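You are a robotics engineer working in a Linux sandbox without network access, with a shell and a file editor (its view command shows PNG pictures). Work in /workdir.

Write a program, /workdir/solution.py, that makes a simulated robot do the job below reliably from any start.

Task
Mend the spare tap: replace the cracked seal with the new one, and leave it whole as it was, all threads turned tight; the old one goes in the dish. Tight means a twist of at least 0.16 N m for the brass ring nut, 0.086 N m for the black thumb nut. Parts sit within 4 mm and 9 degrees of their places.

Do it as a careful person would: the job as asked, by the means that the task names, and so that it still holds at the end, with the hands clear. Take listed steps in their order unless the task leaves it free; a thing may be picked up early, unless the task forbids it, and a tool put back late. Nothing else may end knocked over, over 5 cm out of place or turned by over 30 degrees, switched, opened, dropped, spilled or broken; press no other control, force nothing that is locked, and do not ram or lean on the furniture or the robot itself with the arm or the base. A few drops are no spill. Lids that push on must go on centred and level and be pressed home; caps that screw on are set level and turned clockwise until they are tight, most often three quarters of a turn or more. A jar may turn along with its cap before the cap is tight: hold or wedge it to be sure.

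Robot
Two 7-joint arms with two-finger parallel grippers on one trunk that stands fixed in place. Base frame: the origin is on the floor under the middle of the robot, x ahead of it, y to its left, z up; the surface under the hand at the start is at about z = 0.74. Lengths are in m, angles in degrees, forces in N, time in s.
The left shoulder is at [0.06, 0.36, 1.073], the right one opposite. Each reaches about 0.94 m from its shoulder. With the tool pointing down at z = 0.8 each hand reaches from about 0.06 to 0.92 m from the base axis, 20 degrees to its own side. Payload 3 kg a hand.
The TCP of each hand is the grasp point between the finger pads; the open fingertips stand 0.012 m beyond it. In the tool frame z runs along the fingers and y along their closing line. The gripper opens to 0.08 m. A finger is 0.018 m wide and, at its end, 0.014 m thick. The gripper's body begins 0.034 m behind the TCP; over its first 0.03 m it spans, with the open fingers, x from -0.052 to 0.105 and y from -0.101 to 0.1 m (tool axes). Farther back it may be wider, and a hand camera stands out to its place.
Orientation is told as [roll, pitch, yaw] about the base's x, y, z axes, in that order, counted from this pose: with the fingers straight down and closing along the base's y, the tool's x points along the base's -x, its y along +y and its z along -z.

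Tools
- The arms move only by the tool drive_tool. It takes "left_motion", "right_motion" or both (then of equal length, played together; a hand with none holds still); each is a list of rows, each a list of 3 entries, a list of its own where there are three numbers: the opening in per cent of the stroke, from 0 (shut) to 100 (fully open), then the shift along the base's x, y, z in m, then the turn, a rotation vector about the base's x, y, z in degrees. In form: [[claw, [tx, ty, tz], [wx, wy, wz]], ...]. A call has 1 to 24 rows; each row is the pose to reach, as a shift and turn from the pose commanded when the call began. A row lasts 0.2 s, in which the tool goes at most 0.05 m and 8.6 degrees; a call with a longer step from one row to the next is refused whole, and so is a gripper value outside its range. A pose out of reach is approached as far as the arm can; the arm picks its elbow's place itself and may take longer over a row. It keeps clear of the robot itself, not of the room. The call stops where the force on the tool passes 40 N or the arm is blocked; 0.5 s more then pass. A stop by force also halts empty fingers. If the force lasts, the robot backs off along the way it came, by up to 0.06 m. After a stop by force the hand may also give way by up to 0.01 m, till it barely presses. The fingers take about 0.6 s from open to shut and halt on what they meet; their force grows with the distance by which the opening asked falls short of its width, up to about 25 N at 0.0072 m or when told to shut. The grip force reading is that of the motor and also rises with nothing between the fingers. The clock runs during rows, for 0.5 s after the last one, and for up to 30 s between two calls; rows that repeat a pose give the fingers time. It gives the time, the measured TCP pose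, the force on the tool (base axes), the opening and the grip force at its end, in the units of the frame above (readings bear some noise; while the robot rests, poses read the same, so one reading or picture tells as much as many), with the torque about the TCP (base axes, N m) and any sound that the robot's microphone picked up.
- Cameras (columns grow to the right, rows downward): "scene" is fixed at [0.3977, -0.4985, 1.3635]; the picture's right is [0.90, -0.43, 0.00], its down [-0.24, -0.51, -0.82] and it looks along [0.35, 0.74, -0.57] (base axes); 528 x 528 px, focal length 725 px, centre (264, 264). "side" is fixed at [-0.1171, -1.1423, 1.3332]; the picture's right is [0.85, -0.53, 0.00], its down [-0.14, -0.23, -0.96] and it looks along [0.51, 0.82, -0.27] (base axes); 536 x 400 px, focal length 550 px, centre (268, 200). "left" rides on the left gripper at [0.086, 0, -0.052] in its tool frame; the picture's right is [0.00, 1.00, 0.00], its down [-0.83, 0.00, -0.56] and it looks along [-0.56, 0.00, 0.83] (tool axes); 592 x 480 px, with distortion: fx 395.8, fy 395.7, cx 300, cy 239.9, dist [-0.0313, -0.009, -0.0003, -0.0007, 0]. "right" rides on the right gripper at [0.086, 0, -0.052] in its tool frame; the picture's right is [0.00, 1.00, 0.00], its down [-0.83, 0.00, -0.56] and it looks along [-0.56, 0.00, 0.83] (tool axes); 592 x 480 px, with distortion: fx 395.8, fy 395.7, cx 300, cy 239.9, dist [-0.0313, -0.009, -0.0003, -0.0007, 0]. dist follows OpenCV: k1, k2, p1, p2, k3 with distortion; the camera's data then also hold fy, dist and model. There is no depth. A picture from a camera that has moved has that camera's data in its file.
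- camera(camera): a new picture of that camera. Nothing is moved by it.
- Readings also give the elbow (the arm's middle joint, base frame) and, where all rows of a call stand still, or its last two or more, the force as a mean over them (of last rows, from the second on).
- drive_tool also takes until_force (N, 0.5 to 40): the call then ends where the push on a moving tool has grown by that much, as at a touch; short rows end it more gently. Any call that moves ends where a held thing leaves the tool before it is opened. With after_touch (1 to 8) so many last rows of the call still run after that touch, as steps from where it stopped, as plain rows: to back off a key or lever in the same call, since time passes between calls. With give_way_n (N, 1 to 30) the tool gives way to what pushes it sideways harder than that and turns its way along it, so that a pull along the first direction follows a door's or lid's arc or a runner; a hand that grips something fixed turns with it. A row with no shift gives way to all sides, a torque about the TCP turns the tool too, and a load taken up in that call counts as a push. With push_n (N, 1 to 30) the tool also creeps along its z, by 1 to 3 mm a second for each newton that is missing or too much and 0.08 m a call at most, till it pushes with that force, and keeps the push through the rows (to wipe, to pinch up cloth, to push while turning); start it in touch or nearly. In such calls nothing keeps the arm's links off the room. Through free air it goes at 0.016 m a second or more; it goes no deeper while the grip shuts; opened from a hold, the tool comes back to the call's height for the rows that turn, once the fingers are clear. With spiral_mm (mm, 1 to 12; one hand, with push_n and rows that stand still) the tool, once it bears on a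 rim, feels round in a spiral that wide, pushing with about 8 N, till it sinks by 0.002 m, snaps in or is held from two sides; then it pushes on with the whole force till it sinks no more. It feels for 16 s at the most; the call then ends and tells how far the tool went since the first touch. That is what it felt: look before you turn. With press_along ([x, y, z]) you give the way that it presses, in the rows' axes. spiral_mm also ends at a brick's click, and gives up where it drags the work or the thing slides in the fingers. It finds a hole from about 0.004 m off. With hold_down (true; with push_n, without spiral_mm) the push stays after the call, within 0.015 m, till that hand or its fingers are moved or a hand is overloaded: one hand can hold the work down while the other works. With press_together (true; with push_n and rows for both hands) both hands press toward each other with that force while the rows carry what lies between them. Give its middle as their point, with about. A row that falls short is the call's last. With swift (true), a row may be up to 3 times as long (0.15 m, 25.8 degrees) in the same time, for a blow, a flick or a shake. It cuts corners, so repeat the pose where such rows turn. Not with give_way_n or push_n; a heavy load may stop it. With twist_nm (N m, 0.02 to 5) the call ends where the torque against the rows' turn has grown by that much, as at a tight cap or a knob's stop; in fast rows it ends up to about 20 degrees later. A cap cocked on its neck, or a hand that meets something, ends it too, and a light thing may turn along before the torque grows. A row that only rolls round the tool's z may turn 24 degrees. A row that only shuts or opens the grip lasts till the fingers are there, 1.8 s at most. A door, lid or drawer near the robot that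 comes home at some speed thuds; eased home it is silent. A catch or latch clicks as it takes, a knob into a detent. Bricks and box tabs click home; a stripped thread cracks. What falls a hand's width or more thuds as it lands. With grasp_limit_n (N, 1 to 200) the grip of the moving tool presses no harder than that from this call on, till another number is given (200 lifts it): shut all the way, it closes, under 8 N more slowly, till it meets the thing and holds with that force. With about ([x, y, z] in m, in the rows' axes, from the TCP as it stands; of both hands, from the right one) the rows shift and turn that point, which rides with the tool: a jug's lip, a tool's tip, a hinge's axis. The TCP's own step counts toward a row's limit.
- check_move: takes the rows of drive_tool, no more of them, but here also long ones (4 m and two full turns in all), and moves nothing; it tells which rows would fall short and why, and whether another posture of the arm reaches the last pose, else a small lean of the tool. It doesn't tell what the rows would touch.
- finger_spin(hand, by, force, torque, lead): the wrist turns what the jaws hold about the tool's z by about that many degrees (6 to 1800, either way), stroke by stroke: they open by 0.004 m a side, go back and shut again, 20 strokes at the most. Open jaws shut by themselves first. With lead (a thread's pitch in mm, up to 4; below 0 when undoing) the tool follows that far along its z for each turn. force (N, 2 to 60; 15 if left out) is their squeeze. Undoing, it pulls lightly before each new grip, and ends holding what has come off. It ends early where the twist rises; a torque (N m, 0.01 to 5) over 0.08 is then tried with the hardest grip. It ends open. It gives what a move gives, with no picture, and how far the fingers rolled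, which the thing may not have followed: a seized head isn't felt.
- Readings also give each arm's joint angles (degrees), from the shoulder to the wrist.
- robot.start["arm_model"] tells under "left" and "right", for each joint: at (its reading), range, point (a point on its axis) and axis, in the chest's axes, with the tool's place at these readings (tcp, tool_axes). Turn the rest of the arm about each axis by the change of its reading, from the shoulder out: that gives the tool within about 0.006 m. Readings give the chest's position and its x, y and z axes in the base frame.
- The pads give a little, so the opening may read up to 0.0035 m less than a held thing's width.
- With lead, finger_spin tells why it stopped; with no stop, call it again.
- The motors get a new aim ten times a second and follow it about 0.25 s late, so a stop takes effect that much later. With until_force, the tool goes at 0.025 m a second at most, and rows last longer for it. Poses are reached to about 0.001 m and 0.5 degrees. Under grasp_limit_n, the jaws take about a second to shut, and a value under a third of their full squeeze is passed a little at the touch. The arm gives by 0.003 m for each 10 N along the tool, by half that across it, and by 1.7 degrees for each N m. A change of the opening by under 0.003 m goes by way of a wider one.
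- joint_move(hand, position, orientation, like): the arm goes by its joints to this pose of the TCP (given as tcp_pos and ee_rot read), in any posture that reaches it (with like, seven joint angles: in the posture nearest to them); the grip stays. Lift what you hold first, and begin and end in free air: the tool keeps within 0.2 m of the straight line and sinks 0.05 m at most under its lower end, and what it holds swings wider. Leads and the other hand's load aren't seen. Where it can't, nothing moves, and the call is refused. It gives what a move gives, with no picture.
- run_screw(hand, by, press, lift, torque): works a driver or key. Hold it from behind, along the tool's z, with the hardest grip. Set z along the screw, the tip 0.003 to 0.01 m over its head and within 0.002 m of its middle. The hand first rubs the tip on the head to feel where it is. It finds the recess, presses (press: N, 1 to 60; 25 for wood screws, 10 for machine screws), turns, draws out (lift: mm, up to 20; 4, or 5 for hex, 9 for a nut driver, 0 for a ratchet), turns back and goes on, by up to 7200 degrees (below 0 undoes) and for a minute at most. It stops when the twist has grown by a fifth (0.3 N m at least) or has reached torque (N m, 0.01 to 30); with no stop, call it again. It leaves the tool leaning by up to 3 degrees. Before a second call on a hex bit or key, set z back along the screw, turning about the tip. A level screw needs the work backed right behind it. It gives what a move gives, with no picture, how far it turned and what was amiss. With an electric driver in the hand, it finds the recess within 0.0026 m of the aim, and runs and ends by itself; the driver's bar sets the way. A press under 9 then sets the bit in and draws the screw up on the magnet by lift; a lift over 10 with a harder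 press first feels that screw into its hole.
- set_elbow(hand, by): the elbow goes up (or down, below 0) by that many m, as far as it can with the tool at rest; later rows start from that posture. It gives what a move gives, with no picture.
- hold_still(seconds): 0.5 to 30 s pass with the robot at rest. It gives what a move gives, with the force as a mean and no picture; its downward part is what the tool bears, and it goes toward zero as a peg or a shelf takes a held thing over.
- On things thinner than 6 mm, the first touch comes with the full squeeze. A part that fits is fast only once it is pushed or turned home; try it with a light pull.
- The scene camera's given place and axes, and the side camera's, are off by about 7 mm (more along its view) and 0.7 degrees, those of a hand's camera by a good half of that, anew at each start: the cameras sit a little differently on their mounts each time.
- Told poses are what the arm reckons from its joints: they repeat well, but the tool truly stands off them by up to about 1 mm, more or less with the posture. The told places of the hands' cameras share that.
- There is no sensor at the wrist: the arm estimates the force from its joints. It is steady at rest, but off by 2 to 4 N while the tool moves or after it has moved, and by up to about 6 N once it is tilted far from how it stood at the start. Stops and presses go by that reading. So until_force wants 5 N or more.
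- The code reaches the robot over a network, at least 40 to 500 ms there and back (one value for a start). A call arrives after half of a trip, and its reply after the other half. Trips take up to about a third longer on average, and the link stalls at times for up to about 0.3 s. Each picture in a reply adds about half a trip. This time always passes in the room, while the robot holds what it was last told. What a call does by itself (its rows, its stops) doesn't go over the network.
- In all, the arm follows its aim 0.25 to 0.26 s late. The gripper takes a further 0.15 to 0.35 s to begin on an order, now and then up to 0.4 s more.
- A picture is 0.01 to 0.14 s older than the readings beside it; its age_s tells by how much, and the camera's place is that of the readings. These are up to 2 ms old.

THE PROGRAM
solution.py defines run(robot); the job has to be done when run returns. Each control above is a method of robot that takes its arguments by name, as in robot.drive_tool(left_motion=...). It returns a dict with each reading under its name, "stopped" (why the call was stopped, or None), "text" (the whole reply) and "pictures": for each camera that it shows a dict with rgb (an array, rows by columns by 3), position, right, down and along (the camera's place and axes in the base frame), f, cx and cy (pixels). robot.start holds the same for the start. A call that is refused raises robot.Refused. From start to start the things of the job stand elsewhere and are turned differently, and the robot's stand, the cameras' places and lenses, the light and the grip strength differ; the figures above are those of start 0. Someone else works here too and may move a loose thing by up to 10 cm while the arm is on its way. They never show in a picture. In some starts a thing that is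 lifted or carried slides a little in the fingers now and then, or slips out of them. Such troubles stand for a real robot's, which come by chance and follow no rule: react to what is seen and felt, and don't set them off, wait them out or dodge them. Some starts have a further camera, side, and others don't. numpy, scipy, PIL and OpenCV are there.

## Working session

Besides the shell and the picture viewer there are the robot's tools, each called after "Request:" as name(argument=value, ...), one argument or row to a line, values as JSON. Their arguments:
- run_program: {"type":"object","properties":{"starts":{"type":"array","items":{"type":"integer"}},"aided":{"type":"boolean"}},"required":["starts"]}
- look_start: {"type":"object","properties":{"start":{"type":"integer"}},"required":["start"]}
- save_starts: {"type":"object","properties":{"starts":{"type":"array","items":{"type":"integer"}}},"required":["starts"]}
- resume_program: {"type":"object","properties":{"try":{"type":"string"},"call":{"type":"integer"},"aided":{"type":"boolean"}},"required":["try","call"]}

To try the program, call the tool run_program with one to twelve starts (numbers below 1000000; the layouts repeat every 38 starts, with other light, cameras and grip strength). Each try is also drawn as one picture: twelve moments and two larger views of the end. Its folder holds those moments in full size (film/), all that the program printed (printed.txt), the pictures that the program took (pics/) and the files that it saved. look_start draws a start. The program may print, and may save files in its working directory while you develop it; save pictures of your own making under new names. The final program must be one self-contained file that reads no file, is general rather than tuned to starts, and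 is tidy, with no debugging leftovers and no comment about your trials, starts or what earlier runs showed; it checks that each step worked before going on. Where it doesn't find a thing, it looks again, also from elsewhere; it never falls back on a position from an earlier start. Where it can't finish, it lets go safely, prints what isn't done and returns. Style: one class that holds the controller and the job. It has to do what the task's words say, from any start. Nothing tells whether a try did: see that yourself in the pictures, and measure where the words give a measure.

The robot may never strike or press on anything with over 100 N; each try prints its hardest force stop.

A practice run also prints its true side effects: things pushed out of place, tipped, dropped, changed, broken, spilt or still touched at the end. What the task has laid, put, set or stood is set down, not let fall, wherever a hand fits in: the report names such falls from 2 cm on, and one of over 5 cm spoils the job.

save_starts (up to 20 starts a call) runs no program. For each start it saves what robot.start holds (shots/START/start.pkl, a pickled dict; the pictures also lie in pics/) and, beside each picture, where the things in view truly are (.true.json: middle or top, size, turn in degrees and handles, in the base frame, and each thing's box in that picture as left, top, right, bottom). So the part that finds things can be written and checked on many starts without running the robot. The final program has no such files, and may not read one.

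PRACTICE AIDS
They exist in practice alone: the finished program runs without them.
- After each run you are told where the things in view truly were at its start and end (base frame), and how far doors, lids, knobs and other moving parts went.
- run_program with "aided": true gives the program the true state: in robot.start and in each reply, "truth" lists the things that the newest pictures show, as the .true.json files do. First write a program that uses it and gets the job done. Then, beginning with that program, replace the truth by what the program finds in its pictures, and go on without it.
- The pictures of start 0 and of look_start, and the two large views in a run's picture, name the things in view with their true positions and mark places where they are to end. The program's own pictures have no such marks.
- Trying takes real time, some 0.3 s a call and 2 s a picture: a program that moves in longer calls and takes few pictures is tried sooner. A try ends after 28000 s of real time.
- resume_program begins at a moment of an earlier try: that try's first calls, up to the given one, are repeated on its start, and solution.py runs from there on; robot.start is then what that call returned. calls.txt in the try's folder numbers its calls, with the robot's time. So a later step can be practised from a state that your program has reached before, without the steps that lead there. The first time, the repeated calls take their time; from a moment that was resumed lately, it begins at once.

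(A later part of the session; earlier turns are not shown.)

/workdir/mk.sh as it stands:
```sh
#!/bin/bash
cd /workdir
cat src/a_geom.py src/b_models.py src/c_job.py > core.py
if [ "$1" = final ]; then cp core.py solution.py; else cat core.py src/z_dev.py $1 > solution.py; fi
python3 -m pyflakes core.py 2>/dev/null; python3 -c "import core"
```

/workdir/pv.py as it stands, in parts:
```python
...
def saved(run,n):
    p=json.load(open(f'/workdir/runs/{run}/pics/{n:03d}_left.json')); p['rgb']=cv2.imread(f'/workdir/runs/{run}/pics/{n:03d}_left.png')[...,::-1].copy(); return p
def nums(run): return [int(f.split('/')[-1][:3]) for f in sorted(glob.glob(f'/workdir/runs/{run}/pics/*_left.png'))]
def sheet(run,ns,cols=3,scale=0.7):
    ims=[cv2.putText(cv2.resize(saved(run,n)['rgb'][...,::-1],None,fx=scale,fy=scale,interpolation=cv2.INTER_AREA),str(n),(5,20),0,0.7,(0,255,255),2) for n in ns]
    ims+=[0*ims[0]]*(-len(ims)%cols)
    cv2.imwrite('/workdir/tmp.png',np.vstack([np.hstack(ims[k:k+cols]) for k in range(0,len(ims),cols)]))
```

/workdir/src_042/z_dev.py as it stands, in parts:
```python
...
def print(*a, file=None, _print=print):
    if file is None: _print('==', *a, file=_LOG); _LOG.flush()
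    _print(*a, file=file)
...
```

Request:
run_program(
  starts=[320,321,322,323,324,325,326,327,328,329,330,331],
)

```text
start 320: the program ran to its end; ended at 1441 s after 326 calls; force stops 0; side effects: none; picture: runs/042_start320/film.png
truly, at the start (base frame, m): new seal middle [0.642, 0.155, 0.744], turned -34.0 degrees; swivel spout middle [0.759, 0.063, 0.814], turned -125.0 degrees; chrome handle middle [0.761, 0.115, 0.858], turned -90.0 degrees; brass ring nut middle [0.795, 0.115, 0.832], turned -90.0 degrees; chrome dome middle [0.795, 0.115, 0.845], turned -90.0 degrees; black thumb nut middle [0.795, 0.115, 0.871], turned -90.0 degrees; cracked seal middle [0.795, 0.115, 0.775], turned -90.0 degrees; dish inside top [0.711, 0.292, 0.744], turned -72.0 degrees; door lever middle [0.489, 0.772, 1.021], turned to -0.0 degrees (shut 0.0, open 40.0); air valve middle [0.64, -0.19, 0.756], turned -90.0 degrees; wooden valve holder middle [0.64, -0.19, 0.748], turned -90.0 degrees; short siphon middle [0.76, -0.17, 0.827], turned -90.0 degrees; neck gasket middle [0.635, -0.285, 0.747], turned -90.0 degrees
truly, at the end (base frame, m): new seal middle [0.795, 0.115, 0.776], turned -54.0 degrees; swivel spout middle [0.757, 0.064, 0.813], turned -127.0 degrees; chrome handle middle [0.761, 0.116, 0.858], turned 89.0 degrees; brass ring nut middle [0.795, 0.115, 0.832], turned -153.0 degrees; chrome dome middle [0.795, 0.115, 0.845], turned -70.0 degrees; black thumb nut middle [0.795, 0.115, 0.871], turned -41.0 degrees; cracked seal middle [0.712, 0.293, 0.748], turned 110.0 degrees; dish inside top [0.711, 0.292, 0.744], turned -72.0 degrees; dish middle [0.711, 0.292, 0.751], turned -72.0 degrees; flask spout middle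 [0.616, -0.405, 0.751], turned -170.0 degrees; neck gasket middle [0.635, -0.285, 0.747], turned -90.0 degrees; small pump flask middle [0.76, -0.423, 0.817], turned -90.0 degrees
truly, parts that move: door lever turns from 0 (shut) to 40 (open) degrees: -0 at the start, -0 to -0 on the way, -0 at the end
find the tap
plan where to lay the parts
take off the thumb nut
take off the handle
  the handle slipped out of the fingers
take off the dome
take off the ring nut
take off the spout
clear round the tap
take off the old seal
put the old seal in the dish
fit the new seal
fit the spout
fit the ring nut
fit the dome
fit the handle
fit the thumb nut
see that the old seal is still in the dish
The tap is mended.

start 321: the program ran to its end; ended at 1287 s after 337 calls; force stops 0; side effects: none; picture: runs/042_start321/film.png
truly, at the start (base frame, m): new seal middle [0.699, 0.102, 0.744], turned -89.0 degrees; swivel spout middle [0.759, 0.113, 0.814], turned -125.0 degrees; chrome handle middle [0.761, 0.165, 0.858], turned -90.0 degrees; brass ring nut middle [0.795, 0.165, 0.832], turned -90.0 degrees; chrome dome middle [0.795, 0.165, 0.845], turned -90.0 degrees; black thumb nut middle [0.795, 0.165, 0.871], turned -90.0 degrees; cracked seal middle [0.795, 0.165, 0.775], turned -90.0 degrees; dish inside top [0.679, 0.278, 0.744], turned 23.0 degrees; air valve middle [0.64, -0.14, 0.756], turned -90.0 degrees; short siphon middle [0.76, -0.12, 0.827], turned -90.0 degrees; wooden valve holder middle [0.64, -0.14, 0.748], turned -90.0 degrees
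truly, at the end (base frame, m): new seal middle [0.795, 0.165, 0.776], turned -74.0 degrees; swivel spout middle [0.759, 0.113, 0.813], turned -125.0 degrees; chrome handle middle [0.761, 0.165, 0.858], turned -91.0 degrees; brass ring nut middle [0.795, 0.165, 0.832], turned 89.0 degrees; chrome dome middle [0.795, 0.165, 0.845], turned -85.0 degrees; black thumb nut middle [0.795, 0.165, 0.871], turned -27.0 degrees; cracked seal middle [0.676, 0.279, 0.748], turned -176.0 degrees; dish inside top [0.679, 0.278, 0.744], turned 23.0 degrees; dish middle [0.679, 0.278, 0.751], turned 23.0 degrees; flask spout middle [0.616, -0.355, 0.751], turned -170.0 degrees; red plunger middle [0.645, -0.56, 0.752], turned -90.0 degrees; small pump flask middle [0.76, -0.373, 0.817], turned -90.0 degrees; pump bellows middle [0.71, -0.48, 0.76], turned -90.0 degrees
truly, parts that move: door lever turns from 0 (shut) to 40 (open) degrees: -0 at the start, -0 to -0 on the way, -0 at the end
find the tap
plan where to lay the parts
take off the thumb nut
take off the handle
take off the dome
take off the ring nut
take off the spout
clear round the tap
take off the old seal
put the old seal in the dish
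fit the new seal
fit the spout
  the spout slipped out of the fingers
fit the ring nut
  the fingers shut at 0 mm, not on the ring nut
fit the dome
fit the handle
fit the thumb nut
see that the old seal is still in the dish
The tap is mended.

start 322: the program ran to its end; ended at 1661 s after 452 calls; force stops 0; side effects: none; picture: runs/042_start322/film.png
truly, at the start (base frame, m): new seal middle [0.663, 0.008, 0.744], turned -149.0 degrees; swivel spout middle [0.759, 0.113, 0.814], turned -125.0 degrees; chrome handle middle [0.761, 0.165, 0.858], turned -90.0 degrees; brass ring nut middle [0.795, 0.165, 0.832], turned -90.0 degrees; chrome dome middle [0.795, 0.165, 0.845], turned -90.0 degrees; black thumb nut middle [0.795, 0.165, 0.871], turned -90.0 degrees; cracked seal middle [0.795, 0.165, 0.775], turned -90.0 degrees; dish inside top [0.798, 0.362, 0.744], turned -102.0 degrees; short siphon middle [0.76, -0.12, 0.827], turned -90.0 degrees; air valve middle [0.64, -0.14, 0.756], turned -90.0 degrees; wooden valve holder middle [0.64, -0.14, 0.748], turned -90.0 degrees; pump chamber middle [0.725, -0.22, 0.764], turned -90.0 degrees; wooden siphon holder middle [0.76, -0.12, 0.77], turned -90.0 degrees; neck gasket middle [0.635, -0.235, 0.747], turned -90.0 degrees; small pump flask middle [0.76, -0.374, 0.817], turned -90.0 degrees; dish middle [0.798, 0.362, 0.751], turned -102.0 degrees
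truly, at the end (base frame, m): new seal middle [0.796, 0.165, 0.776], turned -149.0 degrees; swivel spout middle [0.759, 0.113, 0.813], turned -125.0 degrees; chrome handle middle [0.769, 0.187, 0.768], turned -140.0 degrees; brass ring nut middle [0.795, 0.165, 0.832], turned -152.0 degrees; chrome dome middle [0.795, 0.165, 0.845], turned -95.0 degrees; black thumb nut middle [0.746, 0.275, 0.747], turned -135.0 degrees; cracked seal middle [0.796, 0.362, 0.748], turned -103.0 degrees; dish inside top [0.798, 0.362, 0.744], turned -102.0 degrees; flask spout middle [0.616, -0.355, 0.751], turned -170.0 degrees; dish middle [0.798, 0.362, 0.751], turned -102.0 degrees; red plunger middle [0.645, -0.56, 0.752], turned -90.0 degrees; small pump flask middle [0.76, -0.374, 0.817], turned -90.0 degrees; pump bellows middle [0.71, -0.48, 0.76], turned -90.0 degrees
truly, parts that move: door lever turns from 0 (shut) to 40 (open) degrees: -0 at the start, -0 to -0 on the way, -0 at the end
find the tap
plan where to lay the parts
take off the thumb nut
  something is in the way of the thumb nut
take off the handle
  the handle slipped out of the fingers
  the handle is nowhere to be seen
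take off the dome
take off the ring nut
take off the spout
clear round the tap
take off the old seal
put the old seal in the dish
fit the new seal
fit the spout
fit the ring nut
fit the dome
fit the handle
  there is no room to take hold of the handle
  there is no room to take hold of the handle
  the handle is nowhere to be seen
  the handle is nowhere to be seen
  there is no room to take hold of the handle
  there is no room to take hold of the handle
Not done: fit the handle; fit the thumb nut; see that the old seal is still in the dish

start 323: the program ran to its end; ended at 1413 s after 356 calls; force stops 0; side effects: none; picture: runs/042_start323/film.png
truly, at the start (base frame, m): new seal middle [0.671, 0.068, 0.744], turned -119.0 degrees; swivel spout middle [0.759, 0.063, 0.814], turned -125.0 degrees; chrome handle middle [0.761, 0.115, 0.858], turned -90.0 degrees; brass ring nut middle [0.795, 0.115, 0.832], turned -90.0 degrees; chrome dome middle [0.795, 0.115, 0.845], turned -90.0 degrees; black thumb nut middle [0.795, 0.115, 0.871], turned -90.0 degrees; cracked seal middle [0.795, 0.115, 0.775], turned -90.0 degrees; dish inside top [0.703, 0.275, 0.744], turned 60.0 degrees; short siphon middle [0.76, -0.17, 0.827], turned -90.0 degrees; dish middle [0.703, 0.275, 0.751], turned 60.0 degrees; air valve middle [0.64, -0.19, 0.756], turned -90.0 degrees; wooden valve holder middle [0.64, -0.19, 0.748], turned -90.0 degrees; neck gasket middle [0.635, -0.285, 0.747], turned -90.0 degrees
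truly, at the end (base frame, m): new seal middle [0.795, 0.115, 0.776], turned -117.0 degrees; swivel spout middle [0.758, 0.063, 0.813], turned -125.0 degrees; chrome handle middle [0.761, 0.115, 0.858], turned -90.0 degrees; brass ring nut middle [0.795, 0.115, 0.832], turned -153.0 degrees; chrome dome middle [0.795, 0.115, 0.845], turned -89.0 degrees; black thumb nut middle [0.795, 0.115, 0.871], turned -26.0 degrees; cracked seal middle [0.702, 0.274, 0.748], turned -118.0 degrees; dish inside top [0.703, 0.275, 0.744], turned 60.0 degrees; dish middle [0.703, 0.275, 0.751], turned 60.0 degrees; flask spout middle [0.616, -0.405, 0.751], turned -170.0 degrees; neck gasket middle [0.635, -0.285, 0.747], turned -90.0 degrees; small pump flask middle [0.76, -0.423, 0.817], turned -90.0 degrees
truly, parts that move: door lever turns from 0 (shut) to 40 (open) degrees: -0 at the start, -0 to -0 on the way, -0 at the end
find the tap
plan where to lay the parts
take off the thumb nut
take off the handle
take off the dome
take off the ring nut
  the ring nut slipped out of the fingers
take off the spout
  the spout slipped out of the fingers
clear round the tap
take off the old seal
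put the old seal in the dish
fit the new seal
fit the spout
fit the ring nut
fit the dome
fit the handle
fit the thumb nut
see that the old seal is still in the dish
The tap is mended.

start 324: the program ran to its end; ended at 1322 s after 302 calls; force stops 0; side effects: none; picture: runs/042_start324/film.png
truly, at the start (base frame, m): new seal middle [0.661, 0.22, 0.744], turned -159.0 degrees; swivel spout middle [0.759, 0.113, 0.814], turned -125.0 degrees; chrome handle middle [0.761, 0.165, 0.858], turned -90.0 degrees; brass ring nut middle [0.795, 0.165, 0.832], turned -90.0 degrees; chrome dome middle [0.795, 0.165, 0.845], turned -90.0 degrees; black thumb nut middle [0.795, 0.165, 0.871], turned -90.0 degrees; cracked seal middle [0.795, 0.165, 0.775], turned -90.0 degrees; dish inside top [0.797, 0.363, 0.744], turned -106.0 degrees; short siphon middle [0.76, -0.12, 0.827], turned -90.0 degrees; air valve middle [0.64, -0.14, 0.756], turned -90.0 degrees; wooden valve holder middle [0.64, -0.14, 0.748], turned -90.0 degrees; door lever middle [0.489, 0.822, 1.021], turned to -0.0 degrees (shut 0.0, open 40.0)
truly, at the end (base frame, m): new seal middle [0.795, 0.165, 0.776], turned -160.0 degrees; swivel spout middle [0.76, 0.112, 0.813], turned -124.0 degrees; chrome handle middle [0.761, 0.165, 0.858], turned -91.0 degrees; brass ring nut middle [0.795, 0.165, 0.832], turned 29.0 degrees; chrome dome middle [0.795, 0.165, 0.845], turned -91.0 degrees; black thumb nut middle [0.795, 0.165, 0.871], turned -8.0 degrees; cracked seal middle [0.796, 0.358, 0.748], turned -79.0 degrees; dish inside top [0.797, 0.361, 0.744], turned -105.0 degrees; flask spout middle [0.616, -0.355, 0.751], turned -170.0 degrees; dish middle [0.797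, 0.361, 0.751], turned -105.0 degrees; red plunger middle [0.645, -0.56, 0.752], turned -90.0 degrees; small pump flask middle [0.76, -0.373, 0.817], turned -90.0 degrees; pump bellows middle [0.71, -0.48, 0.76], turned -90.0 degrees
truly, parts that move: door lever turns from 0 (shut) to 40 (open) degrees: -0 at the start, -0 to -0 on the way, -0 at the end
find the tap
plan where to lay the parts
take off the thumb nut
take off the handle
take off the dome
take off the ring nut
take off the spout
clear round the tap
take off the old seal
put the old seal in the dish
fit the new seal
fit the spout
fit the ring nut
fit the dome
fit the handle
fit the thumb nut
see that the old seal is still in the dish
The tap is mended.

start 325: the program ran to its end; ended at 1671 s after 446 calls; force stops 0; side effects: none; picture: runs/042_start325/film.png
truly, at the start (base frame, m): new seal middle [0.657, -0.009, 0.744], turned 147.0 degrees; swivel spout middle [0.759, 0.113, 0.814], turned -125.0 degrees; chrome handle middle [0.761, 0.165, 0.858], turned -90.0 degrees; brass ring nut middle [0.795, 0.165, 0.832], turned -90.0 degrees; chrome dome middle [0.795, 0.165, 0.845], turned -90.0 degrees; black thumb nut middle [0.795, 0.165, 0.871], turned -90.0 degrees; cracked seal middle [0.795, 0.165, 0.775], turned -90.0 degrees; dish inside top [0.78, 0.31, 0.744], turned -89.0 degrees; short siphon middle [0.76, -0.12, 0.827], turned -90.0 degrees; air valve middle [0.64, -0.14, 0.756], turned -90.0 degrees; dish middle [0.78, 0.31, 0.751], turned -89.0 degrees; wooden valve holder middle [0.64, -0.14, 0.748], turned -90.0 degrees; neck gasket middle [0.635, -0.235, 0.747], turned -90.0 degrees; door lever middle [0.489, 0.822, 1.021], turned to -0.0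 degrees (shut 0.0, open 40.0); pump chamber middle [0.725, -0.22, 0.764], turned -90.0 degrees; wooden siphon holder middle [0.76, -0.12, 0.77], turned -90.0 degrees
truly, at the end (base frame, m): new seal middle [0.795, 0.165, 0.776], turned 148.0 degrees; swivel spout middle [0.758, 0.113, 0.813], turned -126.0 degrees; chrome handle middle [0.761, 0.165, 0.858], turned -91.0 degrees; brass ring nut middle [0.795, 0.165, 0.832], turned 89.0 degrees; chrome dome middle [0.795, 0.165, 0.845], turned -90.0 degrees; black thumb nut middle [0.795, 0.165, 0.871], turned -17.0 degrees; cracked seal middle [0.779, 0.307, 0.748], turned -85.0 degrees; dish inside top [0.779, 0.31, 0.744], turned -90.0 degrees; flask spout middle [0.616, -0.355, 0.751], turned -170.0 degrees; dish middle [0.779, 0.31, 0.751], turned -90.0 degrees; red plunger middle [0.645, -0.56, 0.752], turned -90.0 degrees; small pump flask middle [0.76, -0.373, 0.817], turned -90.0 degrees; pump bellows middle [0.71, -0.48, 0.76], turned -90.0 degrees
truly, parts that move: door lever turns from 0 (shut) to 40 (open) degrees: -0 at the start, -0 to -0 on the way, -0 at the end
find the tap
plan where to lay the parts
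take off the thumb nut
take off the handle
take off the dome
take off the ring nut
take off the spout
  the spout slipped out of the fingers
  the spout is nowhere to be seen
  the spout is nowhere to be seen
clear round the tap
  the spout is nowhere to be seen
take off the old seal
put the old seal in the dish
fit the new seal
fit the spout
fit the ring nut
fit the dome
fit the handle
fit the thumb nut
see that the old seal is still in the dish
The tap is mended.

start 326: the program ran to its end; ended at 1336 s after 296 calls; force stops 0; side effects: none; picture: runs/042_start326/film.png
truly, at the start (base frame, m): new seal middle [0.725, -0.034, 0.744], turned 31.0 degrees; swivel spout middle [0.759, 0.063, 0.814], turned -125.0 degrees; chrome handle middle [0.761, 0.115, 0.858], turned -90.0 degrees; brass ring nut middle [0.795, 0.115, 0.832], turned -90.0 degrees; chrome dome middle [0.795, 0.115, 0.845], turned -90.0 degrees; black thumb nut middle [0.795, 0.115, 0.871], turned -90.0 degrees; cracked seal middle [0.795, 0.115, 0.775], turned -90.0 degrees; dish inside top [0.785, 0.282, 0.744], turned -77.0 degrees; short siphon middle [0.76, -0.17, 0.827], turned -90.0 degrees; air valve middle [0.64, -0.19, 0.756], turned -90.0 degrees; wooden valve holder middle [0.64, -0.19, 0.748], turned -90.0 degrees
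truly, at the end (base frame, m): new seal middle [0.795, 0.115, 0.776], turned 30.0 degrees; swivel spout middle [0.758, 0.064, 0.813], turned -126.0 degrees; chrome handle middle [0.761, 0.115, 0.858], turned -90.0 degrees; brass ring nut middle [0.795, 0.115, 0.832], turned 14.0 degrees; chrome dome middle [0.795, 0.115, 0.845], turned -84.0 degrees; black thumb nut middle [0.795, 0.115, 0.871], turned -23.0 degrees; cracked seal middle [0.782, 0.28, 0.748], turned -85.0 degrees; dish inside top [0.785, 0.282, 0.744], turned -77.0 degrees; flask spout middle [0.616, -0.405, 0.751], turned -170.0 degrees; dish middle [0.785, 0.282, 0.751], turned -77.0 degrees; neck gasket middle [0.635, -0.285, 0.747], turned -90.0 degrees; small pump flask middle [0.76, -0.423, 0.817], turned -90.0 degrees
truly, parts that move: door lever turns from 0 (shut) to 40 (open) degrees: -0 at the start, -0 to -0 on the way, -0 at the end
find the tap
plan where to lay the parts
take off the thumb nut
take off the handle
take off the dome
take off the ring nut
take off the spout
clear round the tap
take off the old seal
put the old seal in the dish
fit the new seal
fit the spout
fit the ring nut
fit the dome
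fit the handle
fit the thumb nut
see that the old seal is still in the dish
The tap is mended.

start 327: the program ran to its end; ended at 1322 s after 299 calls; force stops 0; side effects: none; picture: runs/042_start327/film.png
truly, at the start (base frame, m): new seal middle [0.606, -0.003, 0.744], turned -41.0 degrees; swivel spout middle [0.759, 0.063, 0.814], turned -125.0 degrees; chrome handle middle [0.761, 0.115, 0.858], turned -90.0 degrees; brass ring nut middle [0.795, 0.115, 0.832], turned -90.0 degrees; chrome dome middle [0.795, 0.115, 0.845], turned -90.0 degrees; black thumb nut middle [0.795, 0.115, 0.871], turned -90.0 degrees; cracked seal middle [0.795, 0.115, 0.775], turned -90.0 degrees; dish inside top [0.792, 0.273, 0.744], turned -91.0 degrees; air valve middle [0.64, -0.19, 0.756], turned -90.0 degrees; wooden valve holder middle [0.64, -0.19, 0.748], turned -90.0 degrees; short siphon middle [0.76, -0.17, 0.827], turned -90.0 degrees
truly, at the end (base frame, m): new seal middle [0.795, 0.115, 0.776], turned -41.0 degrees; swivel spout middle [0.759, 0.062, 0.813], turned -124.0 degrees; chrome handle middle [0.761, 0.115, 0.858], turned -91.0 degrees; brass ring nut middle [0.795, 0.115, 0.832], turned 29.0 degrees; chrome dome middle [0.795, 0.115, 0.845], turned -90.0 degrees; black thumb nut middle [0.795, 0.115, 0.871], turned -30.0 degrees; cracked seal middle [0.789, 0.272, 0.748], turned -90.0 degrees; dish inside top [0.792, 0.273, 0.744], turned -91.0 degrees; flask spout middle [0.616, -0.405, 0.751], turned -170.0 degrees; dish middle [0.792, 0.273, 0.751], turned -91.0 degrees; neck gasket middle [0.635, -0.285, 0.747], turned -90.0 degrees; small pump flask middle [0.76, -0.424, 0.817], turned -90.0 degrees
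truly, parts that move: door lever turns from 0 (shut) to 40 (open) degrees: -0 at the start, -0 to -0 on the way, -0 at the end
find the tap
plan where to lay the parts
take off the thumb nut
take off the handle
take off the dome
take off the ring nut
take off the spout
clear round the tap
take off the old seal
put the old seal in the dish
fit the new seal
fit the spout
fit the ring nut
fit the dome
fit the handle
fit the thumb nut
see that the old seal is still in the dish
The tap is mended.

start 328: the program ran to its end; ended at 694 s after 163 calls; force stops 1, the hardest at 49 N; side effects: none; picture: runs/042_start328/film.png
truly, at the start (base frame, m): new seal middle [0.744, -0.083, 0.744], turned -39.0 degrees; swivel spout middle [0.759, 0.063, 0.814], turned -125.0 degrees; chrome handle middle [0.761, 0.115, 0.858], turned -90.0 degrees; brass ring nut middle [0.795, 0.115, 0.832], turned -90.0 degrees; chrome dome middle [0.795, 0.115, 0.845], turned -90.0 degrees; black thumb nut middle [0.795, 0.115, 0.871], turned -90.0 degrees; cracked seal middle [0.795, 0.115, 0.775], turned -90.0 degrees; dish inside top [0.644, 0.169, 0.744], turned 62.0 degrees; short siphon middle [0.76, -0.17, 0.827], turned -90.0 degrees; air valve middle [0.64, -0.19, 0.756], turned -90.0 degrees; pump chamber middle [0.725, -0.27, 0.764], turned -90.0 degrees; neck gasket middle [0.635, -0.285, 0.747], turned -90.0 degrees; wooden valve holder middle [0.64, -0.19, 0.748], turned -90.0 degrees; small pump flask middle [0.76, -0.423, 0.817], turned -90.0 degrees; wooden siphon holder middle [0.76, -0.17, 0.77], turned -90.0 degrees; dish middle [0.644, 0.169, 0.751], turned 62.0 degrees
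truly, at the end (base frame, m): new seal middle [0.744, -0.083, 0.744], turned -39.0 degrees; swivel spout middle [0.703, -0.003, 0.774], turned -93.0 degrees; chrome handle middle [0.63, 0.404, 0.746], turned -90.0 degrees; brass ring nut middle [0.804, 0.265, 0.746], turned -30.0 degrees; chrome dome middle [0.794, 0.435, 0.746], turned -90.0 degrees; black thumb nut middle [0.754, 0.395, 0.747], turned -36.0 degrees; cracked seal middle [0.646, 0.169, 0.748], turned 59.0 degrees; dish inside top [0.644, 0.169, 0.744], turned 62.0 degrees; dish middle [0.644, 0.169, 0.751], turned 62.0 degrees; flask spout middle [0.616, -0.405, 0.751], turned -170.0 degrees; neck gasket middle [0.635, -0.285, 0.747], turned -90.0 degrees; small pump flask middle [0.76, -0.423, 0.817], turned -90.0 degrees
truly, parts that move: door lever turns from 0 (shut) to 40 (open) degrees: -0 at the start, -0 to -0 on the way, -0 at the end
find the tap
plan where to lay the parts
take off the thumb nut
take off the handle
take off the dome
take off the ring nut
take off the spout
clear round the tap
take off the old seal
put the old seal in the dish
fit the new seal
  the hand did not get there: stopped in row 3 (left hand): the force on the tool passed its limit at 49 N (the readings are from after the stop); the commanded pose is now the measured one
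  the hand did not get there: out of reach
  the hand did not get there: out of reach
  the hand did not get there: out of reach
  the hand did not get there: out of reach
  the hand did not get there: out of reach
Not done: fit the new seal; fit the spout; fit the ring nut; fit the dome; fit the handle; fit the thumb nut; see that the old seal is still in the dish

start 329: the program ran to its end; ended at 1289 s after 310 calls; force stops 0; side effects: none; picture: runs/042_start329/film.png
truly, at the start (base frame, m): new seal middle [0.759, -0.05, 0.744], turned 39.0 degrees; swivel spout middle [0.759, 0.063, 0.814], turned -125.0 degrees; chrome handle middle [0.761, 0.115, 0.858], turned -90.0 degrees; brass ring nut middle [0.795, 0.115, 0.832], turned -90.0 degrees; chrome dome middle [0.795, 0.115, 0.845], turned -90.0 degrees; black thumb nut middle [0.795, 0.115, 0.871], turned -90.0 degrees; cracked seal middle [0.795, 0.115, 0.775], turned -90.0 degrees; dish inside top [0.686, 0.26, 0.744], turned 19.0 degrees; short siphon middle [0.76, -0.17, 0.827], turned -90.0 degrees; air valve middle [0.64, -0.19, 0.756], turned -90.0 degrees; wooden valve holder middle [0.64, -0.19, 0.748], turned -90.0 degrees; neck gasket middle [0.635, -0.285, 0.747], turned -90.0 degrees; pump chamber middle [0.725, -0.27, 0.764], turned -90.0 degrees; wooden siphon holder middle [0.76, -0.17, 0.77], turned -90.0 degrees; small pump flask middle [0.76, -0.423, 0.817], turned -90.0 degrees; flask spout middle [0.616, -0.405, 0.751], turned -170.0 degrees
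truly, at the end (base frame, m): new seal middle [0.795, 0.115, 0.776], turned 129.0 degrees; swivel spout middle [0.759, 0.063, 0.813], turned -125.0 degrees; chrome handle middle [0.761, 0.115, 0.858], turned -91.0 degrees; brass ring nut middle [0.795, 0.115, 0.832], turned 28.0 degrees; chrome dome middle [0.795, 0.115, 0.845], turned -84.0 degrees; black thumb nut middle [0.795, 0.115, 0.871], turned -13.0 degrees; cracked seal middle [0.683, 0.261, 0.748], turned -165.0 degrees; dish inside top [0.686, 0.26, 0.744], turned 19.0 degrees; dish middle [0.686, 0.26, 0.751], turned 19.0 degrees; flask spout middle [0.616, -0.405, 0.751], turned -170.0 degrees; neck gasket middle [0.635, -0.285, 0.747], turned -90.0 degrees; small pump flask middle [0.76, -0.423, 0.817], turned -90.0 degrees
truly, parts that move: door lever turns from 0 (shut) to 40 (open) degrees: -0 at the start, -0 to -0 on the way, -0 at the end
find the tap
plan where to lay the parts
take off the thumb nut
take off the handle
take off the dome
take off the ring nut
take off the spout
clear round the tap
take off the old seal
put the old seal in the dish
fit the new seal
fit the spout
fit the ring nut
fit the dome
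fit the handle
fit the thumb nut
see that the old seal is still in the dish
The tap is mended.

start 330: the program ran to its end; ended at 1261 s after 310 calls; force stops 0; side effects: none; picture: runs/042_start330/film.png
truly, at the start (base frame, m): new seal middle [0.648, 0.015, 0.744], turned 110.0 degrees; swivel spout middle [0.759, 0.063, 0.814], turned -125.0 degrees; chrome handle middle [0.761, 0.115, 0.858], turned -90.0 degrees; brass ring nut middle [0.795, 0.115, 0.832], turned -90.0 degrees; chrome dome middle [0.795, 0.115, 0.845], turned -90.0 degrees; black thumb nut middle [0.795, 0.115, 0.871], turned -90.0 degrees; cracked seal middle [0.795, 0.115, 0.775], turned -90.0 degrees; dish inside top [0.666, 0.153, 0.744], turned 171.0 degrees; short siphon middle [0.76, -0.17, 0.827], turned -90.0 degrees; air valve middle [0.64, -0.19, 0.756], turned -90.0 degrees; wooden valve holder middle [0.64, -0.19, 0.748], turned -90.0 degrees; dish middle [0.666, 0.153, 0.751], turned 171.0 degrees; neck gasket middle [0.635, -0.285, 0.747], turned -90.0 degrees; pump chamber middle [0.725, -0.27, 0.764], turned -90.0 degrees; wooden siphon holder middle [0.76, -0.17, 0.77], turned -90.0 degrees
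truly, at the end (base frame, m): new seal middle [0.795, 0.115, 0.776], turned 5.0 degrees; swivel spout middle [0.759, 0.063, 0.813], turned -124.0 degrees; chrome handle middle [0.761, 0.115, 0.858], turned -91.0 degrees; brass ring nut middle [0.795, 0.115, 0.832], turned 29.0 degrees; chrome dome middle [0.795, 0.115, 0.845], turned -80.0 degrees; black thumb nut middle [0.795, 0.115, 0.871], turned -11.0 degrees; cracked seal middle [0.667, 0.15, 0.748], turned -106.0 degrees; dish inside top [0.666, 0.153, 0.744], turned 171.0 degrees; dish middle [0.666, 0.153, 0.751], turned 171.0 degrees; flask spout middle [0.616, -0.405, 0.751], turned -170.0 degrees; neck gasket middle [0.635, -0.285, 0.747], turned -90.0 degrees; small pump flask middle [0.76, -0.423, 0.817], turned -90.0 degrees
truly, parts that move: door lever turns from 0 (shut) to 40 (open) degrees: -0 at the start, -0 to -0 on the way, -0 at the end
find the tap
plan where to lay the parts
take off the thumb nut
take off the handle
take off the dome
take off the ring nut
take off the spout
clear round the tap
take off the old seal
put the old seal in the dish
fit the new seal
fit the spout
fit the ring nut
fit the dome
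fit the handle
fit the thumb nut
see that the old seal is still in the dish
The tap is mended.

start 331: the program ran to its end; ended at 1339 s after 313 calls; force stops 0; side effects: none; picture: runs/042_start331/film.png
truly, at the start (base frame, m): new seal middle [0.668, 0.039, 0.744], turned 91.0 degrees; swivel spout middle [0.759, 0.063, 0.814], turned -125.0 degrees; chrome handle middle [0.761, 0.115, 0.858], turned -90.0 degrees; brass ring nut middle [0.795, 0.115, 0.832], turned -90.0 degrees; chrome dome middle [0.795, 0.115, 0.845], turned -90.0 degrees; black thumb nut middle [0.795, 0.115, 0.871], turned -90.0 degrees; cracked seal middle [0.795, 0.115, 0.775], turned -90.0 degrees; dish inside top [0.745, 0.268, 0.744], turned -90.0 degrees; short siphon middle [0.76, -0.17, 0.827], turned -90.0 degrees; air valve middle [0.64, -0.19, 0.756], turned -90.0 degrees; wooden valve holder middle [0.64, -0.19, 0.748], turned -90.0 degrees; dish middle [0.745, 0.268, 0.751], turned -90.0 degrees; wooden siphon holder middle [0.76, -0.17, 0.77], turned -90.0 degrees; pump chamber middle [0.725, -0.27, 0.764], turned -90.0 degrees; neck gasket middle [0.635, -0.285, 0.747], turned -90.0 degrees
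truly, at the end (base frame, m): new seal middle [0.795, 0.115, 0.776], turned 108.0 degrees; swivel spout middle [0.759, 0.063, 0.813], turned -125.0 degrees; chrome handle middle [0.761, 0.115, 0.858], turned -91.0 degrees; brass ring nut middle [0.795, 0.115, 0.832], turned -153.0 degrees; chrome dome middle [0.795, 0.115, 0.845], turned -84.0 degrees; black thumb nut middle [0.795, 0.115, 0.871], turned -18.0 degrees; cracked seal middle [0.743, 0.267, 0.748], turned -90.0 degrees; dish inside top [0.745, 0.268, 0.744], turned -90.0 degrees; dish middle [0.745, 0.268, 0.751], turned -90.0 degrees; flask spout middle [0.616, -0.405, 0.751], turned -170.0 degrees; neck gasket middle [0.635, -0.285, 0.747], turned -90.0 degrees; small pump flask middle [0.76, -0.423, 0.817], turned -90.0 degrees
truly, parts that move: door lever turns from 0 (shut) to 40 (open) degrees: -0 at the start, -0 to -0 on the way, -0 at the end
find the tap
plan where to lay the parts
take off the thumb nut
take off the handle
take off the dome
take off the ring nut
take off the spout
clear round the tap
take off the old seal
put the old seal in the dish
fit the new seal
fit the spout
fit the ring nut
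fit the dome
fit the handle
fit the thumb nut
see that the old seal is still in the dish
The tap is mended.
```

View /workdir/runs/042_start328/film.png

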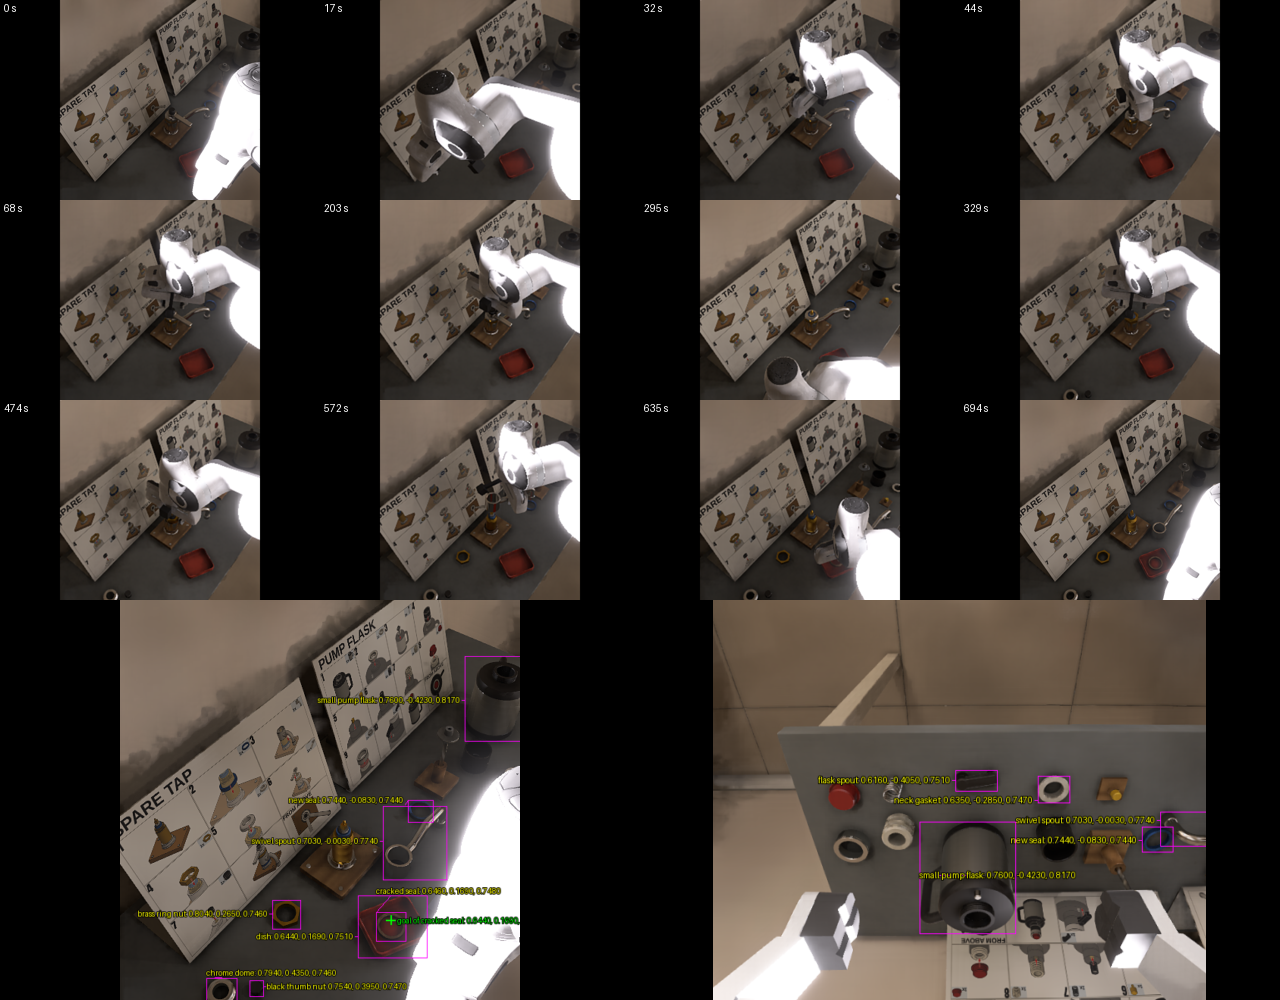

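```bash
cd /workdir; ls runs/042_start328 runs/042_start328/film; tail -32 runs/042_start328/calls.txt | cut -c1-420; cat pv.py
```

```text
runs/042_start328:
calls.txt
film
film.png
pics
printed.txt
solution.py

runs/042_start328/film:
00_0s.png
01_17s.png
02_32s.png
03_44s.png
04_68s.png
05_203s.png
06_295s.png
07_329s.png
08_474s.png
09_572s.png
10_635s.png
11_694s.png
132 639.8 s drive_tool
133 645.2 s drive_tool
134 646.6 s drive_tool
135 646.8 s camera
136 647.2 s camera
137 651.9 s drive_tool
138 652.0 s camera
139 653.5 s drive_tool
140 654.7 s drive_tool
141 660.7 s drive_tool
142 663.6 s drive_tool
143 663.8 s camera
144 665.2 s drive_tool
145 666.4 s drive_tool
146 667.6 s drive_tool
147 669.7 s drive_tool
148 670.9 s drive_tool
149 673.7 s drive_tool
150 675.3 s drive_tool
151 676.5 s drive_tool
152 677.4 s drive_tool
153 678.8 s drive_tool
154 679.8 s drive_tool
155 680.6 s drive_tool
156 682.0 s drive_tool
157 683.1 s drive_tool
158 683.9 s drive_tool
159 685.5 s drive_tool
160 686.7 s drive_tool
161 687.5 s drive_tool
162 688.8 s drive_tool
163 694.0 s drive_tool
import json, cv2, numpy as np, glob
def saved(run,n):
    p=json.load(open(f'/workdir/runs/{run}/pics/{n:03d}_left.json')); p['rgb']=cv2.imread(f'/workdir/runs/{run}/pics/{n:03d}_left.png')[...,::-1].copy(); return p
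def nums(run): return [int(f.split('/')[-1][:3]) for f in sorted(glob.glob(f'/workdir/runs/{run}/pics/*_left.png'))]
def sheet(run,ns,cols=3,scale=0.7):
    ims=[cv2.putText(cv2.resize(saved(run,n)['rgb'][...,::-1],None,fx=scale,fy=scale,interpolation=cv2.INTER_AREA),str(n),(5,20),0,0.7,(0,255,255),2) for n in ns]
    ims+=[0*ims[0]]*(-len(ims)%cols)
    cv2.imwrite('/workdir/tmp.png',np.vstack([np.hstack(ims[k:k+cols]) for k in range(0,len(ims),cols)]))
```

```bash
cd /workdir; python3 - <<'EOF'
from pv import *
ns=nums('042_start328'); print(ns[-8:])
for n in ns[-5:]:
    p=saved('042_start328',n); print(n,{k:(np.round(v,3).tolist() if k in('position','along','right') else None) for k,v in p.items() if k in('position','along','right')})
sheet('042_start328',ns[-6:],3,0.7)
EOF
cat src/z_dev.py; cat lg.sh
```

```text
[136, 139, 146, 148, 156, 157, 159, 164]
148 {'position': [0.705, 0.107, 0.886], 'right': [-0.512, -0.859, 0.001], 'along': [-0.485, 0.288, -0.826]}
156 {'position': [0.541, 0.202, 0.963], 'right': [0.318, 0.948, 0.0], 'along': [0.535, -0.179, -0.826]}
157 {'position': [0.541, 0.202, 0.963], 'right': [0.318, 0.948, 0.0], 'along': [0.535, -0.179, -0.826]}
159 {'position': [0.742, 0.019, 0.848], 'right': [1.0, -0.001, -0.002], 'along': [-0.002, -0.829, -0.559]}
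164 {'position': [0.737, 0.019, 0.85], 'right': [0.965, 0.261, 0.021], 'along': [0.228, -0.797, -0.559]}


import pickle as _pk, sys as _sys, time as _time
_LOG = open('log.txt', 'w')
_VIEWS = [0]
def _l(*a):
    print(*a, file=_LOG); _LOG.flush()
def _f(x, k=1): return '[' + ' '.join(f'{v:.{k}f}' for v in x) + ']'
def _p(W): return _f(W[:3, 3] * 1e3) + f' y{yaw_of(W):.1f} t{tilt_of(W):.1f}'
_KEY = {'new seal': 'new seal', 'old seal': 'cracked seal', 'spout': 'swivel spout', 'ring nut': 'brass ring nut', 'dome': 'chrome dome', 'handle': 'chrome handle', 'thumb nut': 'black thumb nut', 'dish': 'dish'}
def _who(n=2):
    f = _sys._getframe(n); out = []
    while f and len(out) < 3:
        if f.f_code.co_name not in ('drive', '<listcomp>', 'persist', 'run', 'call', '_fit', '<genexpr>'): out.append(f.f_code.co_name)
        f = f.f_back
    return '<'.join(out)
class _Proxy:
    def __init__(s, r):
        s.r = r; s.start = r.start; s.Refused = r.Refused; s.n = 0; s.seen = {}; s.rec = open('rec.pkl', 'wb'); s.dump('start', {}, r.start)
    def dump(s, name, kw, rep):
        rep = dict(rep); P = {}
        for k, p in (rep.get('pictures') or {}).items():
            if k == 'left' and name == 'camera': P[k] = {**p, 'rgb': cv2.imencode('.png', p['rgb'])[1]}
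        rep['pictures'] = P
        _pk.dump((name, kw, rep), s.rec); s.rec.flush()
    def __getattr__(s, name):
        def call(**kw):
            s.n += 1
            try: rep = getattr(s.r, name)(**kw)
            except Exception as e:
                _l(f'#{s.n} {name} REFUSED {e}'); raise
            s.dump(name, kw, rep)
            o = {k: (len(v) if 'motion' in k else v) for k, v in kw.items() if k not in ('hand', 'camera')}
            o = ' '.join(f'{k[:5]}={v}' for k, v in o.items())
            if name == 'camera': _VIEWS[0] = s.n; _l(f"#{s.n} LOOK {_who()}")
            else:
                ex = [l for l in rep['text'].split('\n') if l.startswith(('heard', 'fingers rolled'))]
                _l(f"#{s.n} {rep['time']:.0f}s {_who()} {o} p{_f(np.array(rep['left_tcp_pos'])*1e3)} r{_f(rep['left_ee_rot'])} F{_f(rep['left_contact_force'],0)} Tz{rep['left_wrist_torque'][2]:.2f} w{rep['left_grip_width']*1e3:.1f} {ex or ''} {('STOP ' + rep['stopped'][:90]) if rep['stopped'] else ''}")
            T = rep.get('truth') or []
            for t in (T['things'] if isinstance(T, dict) else T):
                if 'centre' in t:
                    v = (tuple(t['centre']), t.get('yaw'), t.get('tilt'))
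                    if s.seen.get(t['name'], v if t['name'] not in _KEY.values() else None) != v: _l(f"      T {t['name']} {_f(np.array(t['centre'])*1e3,0)} y{t.get('yaw')} t{t.get('tilt')} foot {t.get('foot_top_z', [0])[0]}")
                    s.seen[t['name']] = v
            return rep
        return call
_fit0 = fit
_NAMES = {id(v): k for k, v in globals().items() if isinstance(v, np.ndarray)}
def _fit(views, model, guess, spread, search=True):
    W, q = _fit0(views, model, guess, spread, search)
    w = _who()
    if not w.startswith(('survey', 'find_plate')) and (q > 0.22 or not w.startswith('spot')): _l(f"      fit {w.split('<')[0]} {_NAMES.get(id(model))} {_p(W)} q{q:.2f} d{_f((W - guess)[:3, 3]*1e3)}")
    return W, q
fit = _fit
def print(*a, file=None, _print=print):
    if file is None: _print('==', *a, file=_LOG); _LOG.flush()
    _print(*a, file=file)
def run(robot):
    m = TapMender(_Proxy(robot)); t = _time.time(); c = _time.process_time()
    try: m.run()
    finally:
        _l('tap', m.tap is not None and _p(m.tap), 'mount', _f(m.mount[:3, 3] * 1e3), {k: _p(v) for k, v in m.home.items() if k in ('handle', 'spout')})
        print(f"real {_time.time()-t:.0f}s cpu {_time.process_time()-c:.0f}s sim {m.reading['time']:.0f}s calls {m.robot.n}")
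#!/bin/bash
# lg.sh run from to
grep -v "fit spot" /workdir/runs/$1/log.txt | sed -n "/$2/,/${3:-ZZZZ}/p" | sed 's/<<module>//; s/<_run_code//; s/stopped in row/row/; s/(left hand): the force on the tool changed by as much as was asked.*/touch/; s/left_=/n/; s/until=7.0//; s/measure_grasp/mg/; s/      / /; s/\.0\b//g; s/ foot / f/; s/chrome //; s/black //; s/brass //; s/swivel //; s/  */ /g; s/<[a-z_]*<[a-z_]* / /' | cut -c1-${W:-150}
```

View /workdir/tmp.png

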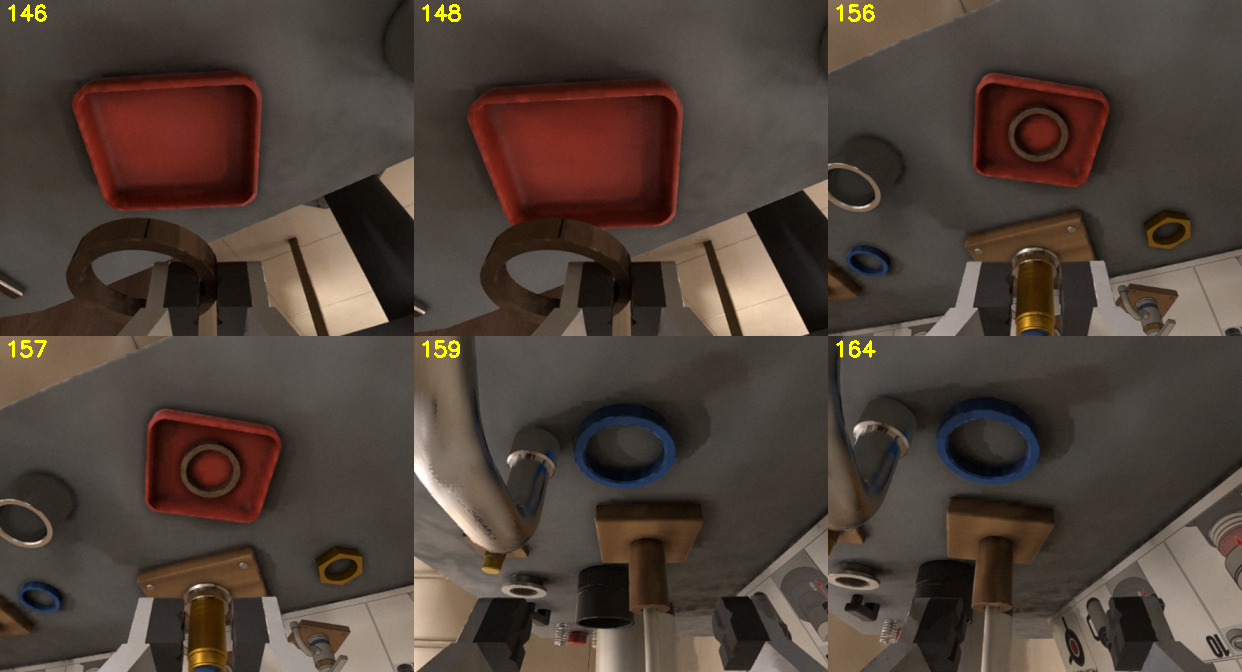

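```bash
cd /workdir; ./mk.sh; python3 - <<'EOF'
import cv2, glob, numpy as np
from pv import *
for r in ('320','322'):
    print(r, nums('042_start'+r))
ns=nums('042_start320')
a=cv2.imread('runs/042_start320/film.png')[600:]
b=cv2.imread('runs/042_start322/film.png')[600:]
cv2.imwrite('m.png',np.vstack([a,b]))
EOF
```

```text
320 [0, 4, 7, 9, 12, 14, 17, 19, 22, 25, 27, 30, 32, 42, 54, 60, 62, 72, 75, 77, 84, 89, 91, 107, 112, 114, 121, 126, 128, 134, 140, 143, 150, 156, 159, 165, 167, 174, 175, 177, 183, 188, 191, 198, 204, 208, 210, 217, 223, 226, 228, 235, 240, 247, 259, 266, 268, 274, 280, 283, 286, 292, 298, 301, 303, 309, 315, 322, 333, 350, 354, 356, 357]
322 [0, 3, 6, 8, 10, 13, 15, 18, 20, 23, 25, 28, 30, 40, 52, 59, 65, 67, 76, 78, 80, 83, 85, 87, 90, 92, 94, 97, 99, 101, 103, 106, 108, 112, 114, 117, 119, 121, 124, 126, 128, 131, 133, 135, 137, 139, 142, 148, 153, 155, 170, 176, 178, 184, 189, 193, 200, 205, 208, 214, 216, 223, 224, 226, 232, 242, 246, 249, 252, 254, 260, 266, 268, 274, 280, 283, 285, 292, 297, 304, 314, 319, 327, 334, 336, 342, 348, 351, 355, 357, 360, 363, 366, 368, 370, 372, 374, 376, 381, 383, 385, 388, 391, 393, 395, 397, 399, 402, 404, 406, 408, 412, 414, 416, 419, 422, 424, 427, 429, 431, 433, 435, 437, 439, 443, 445, 447, 451, 454, 456, 458, 460, 462, 464, 468, 470, 472, 474, 477, 480, 482, 484, 486, 488]
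```

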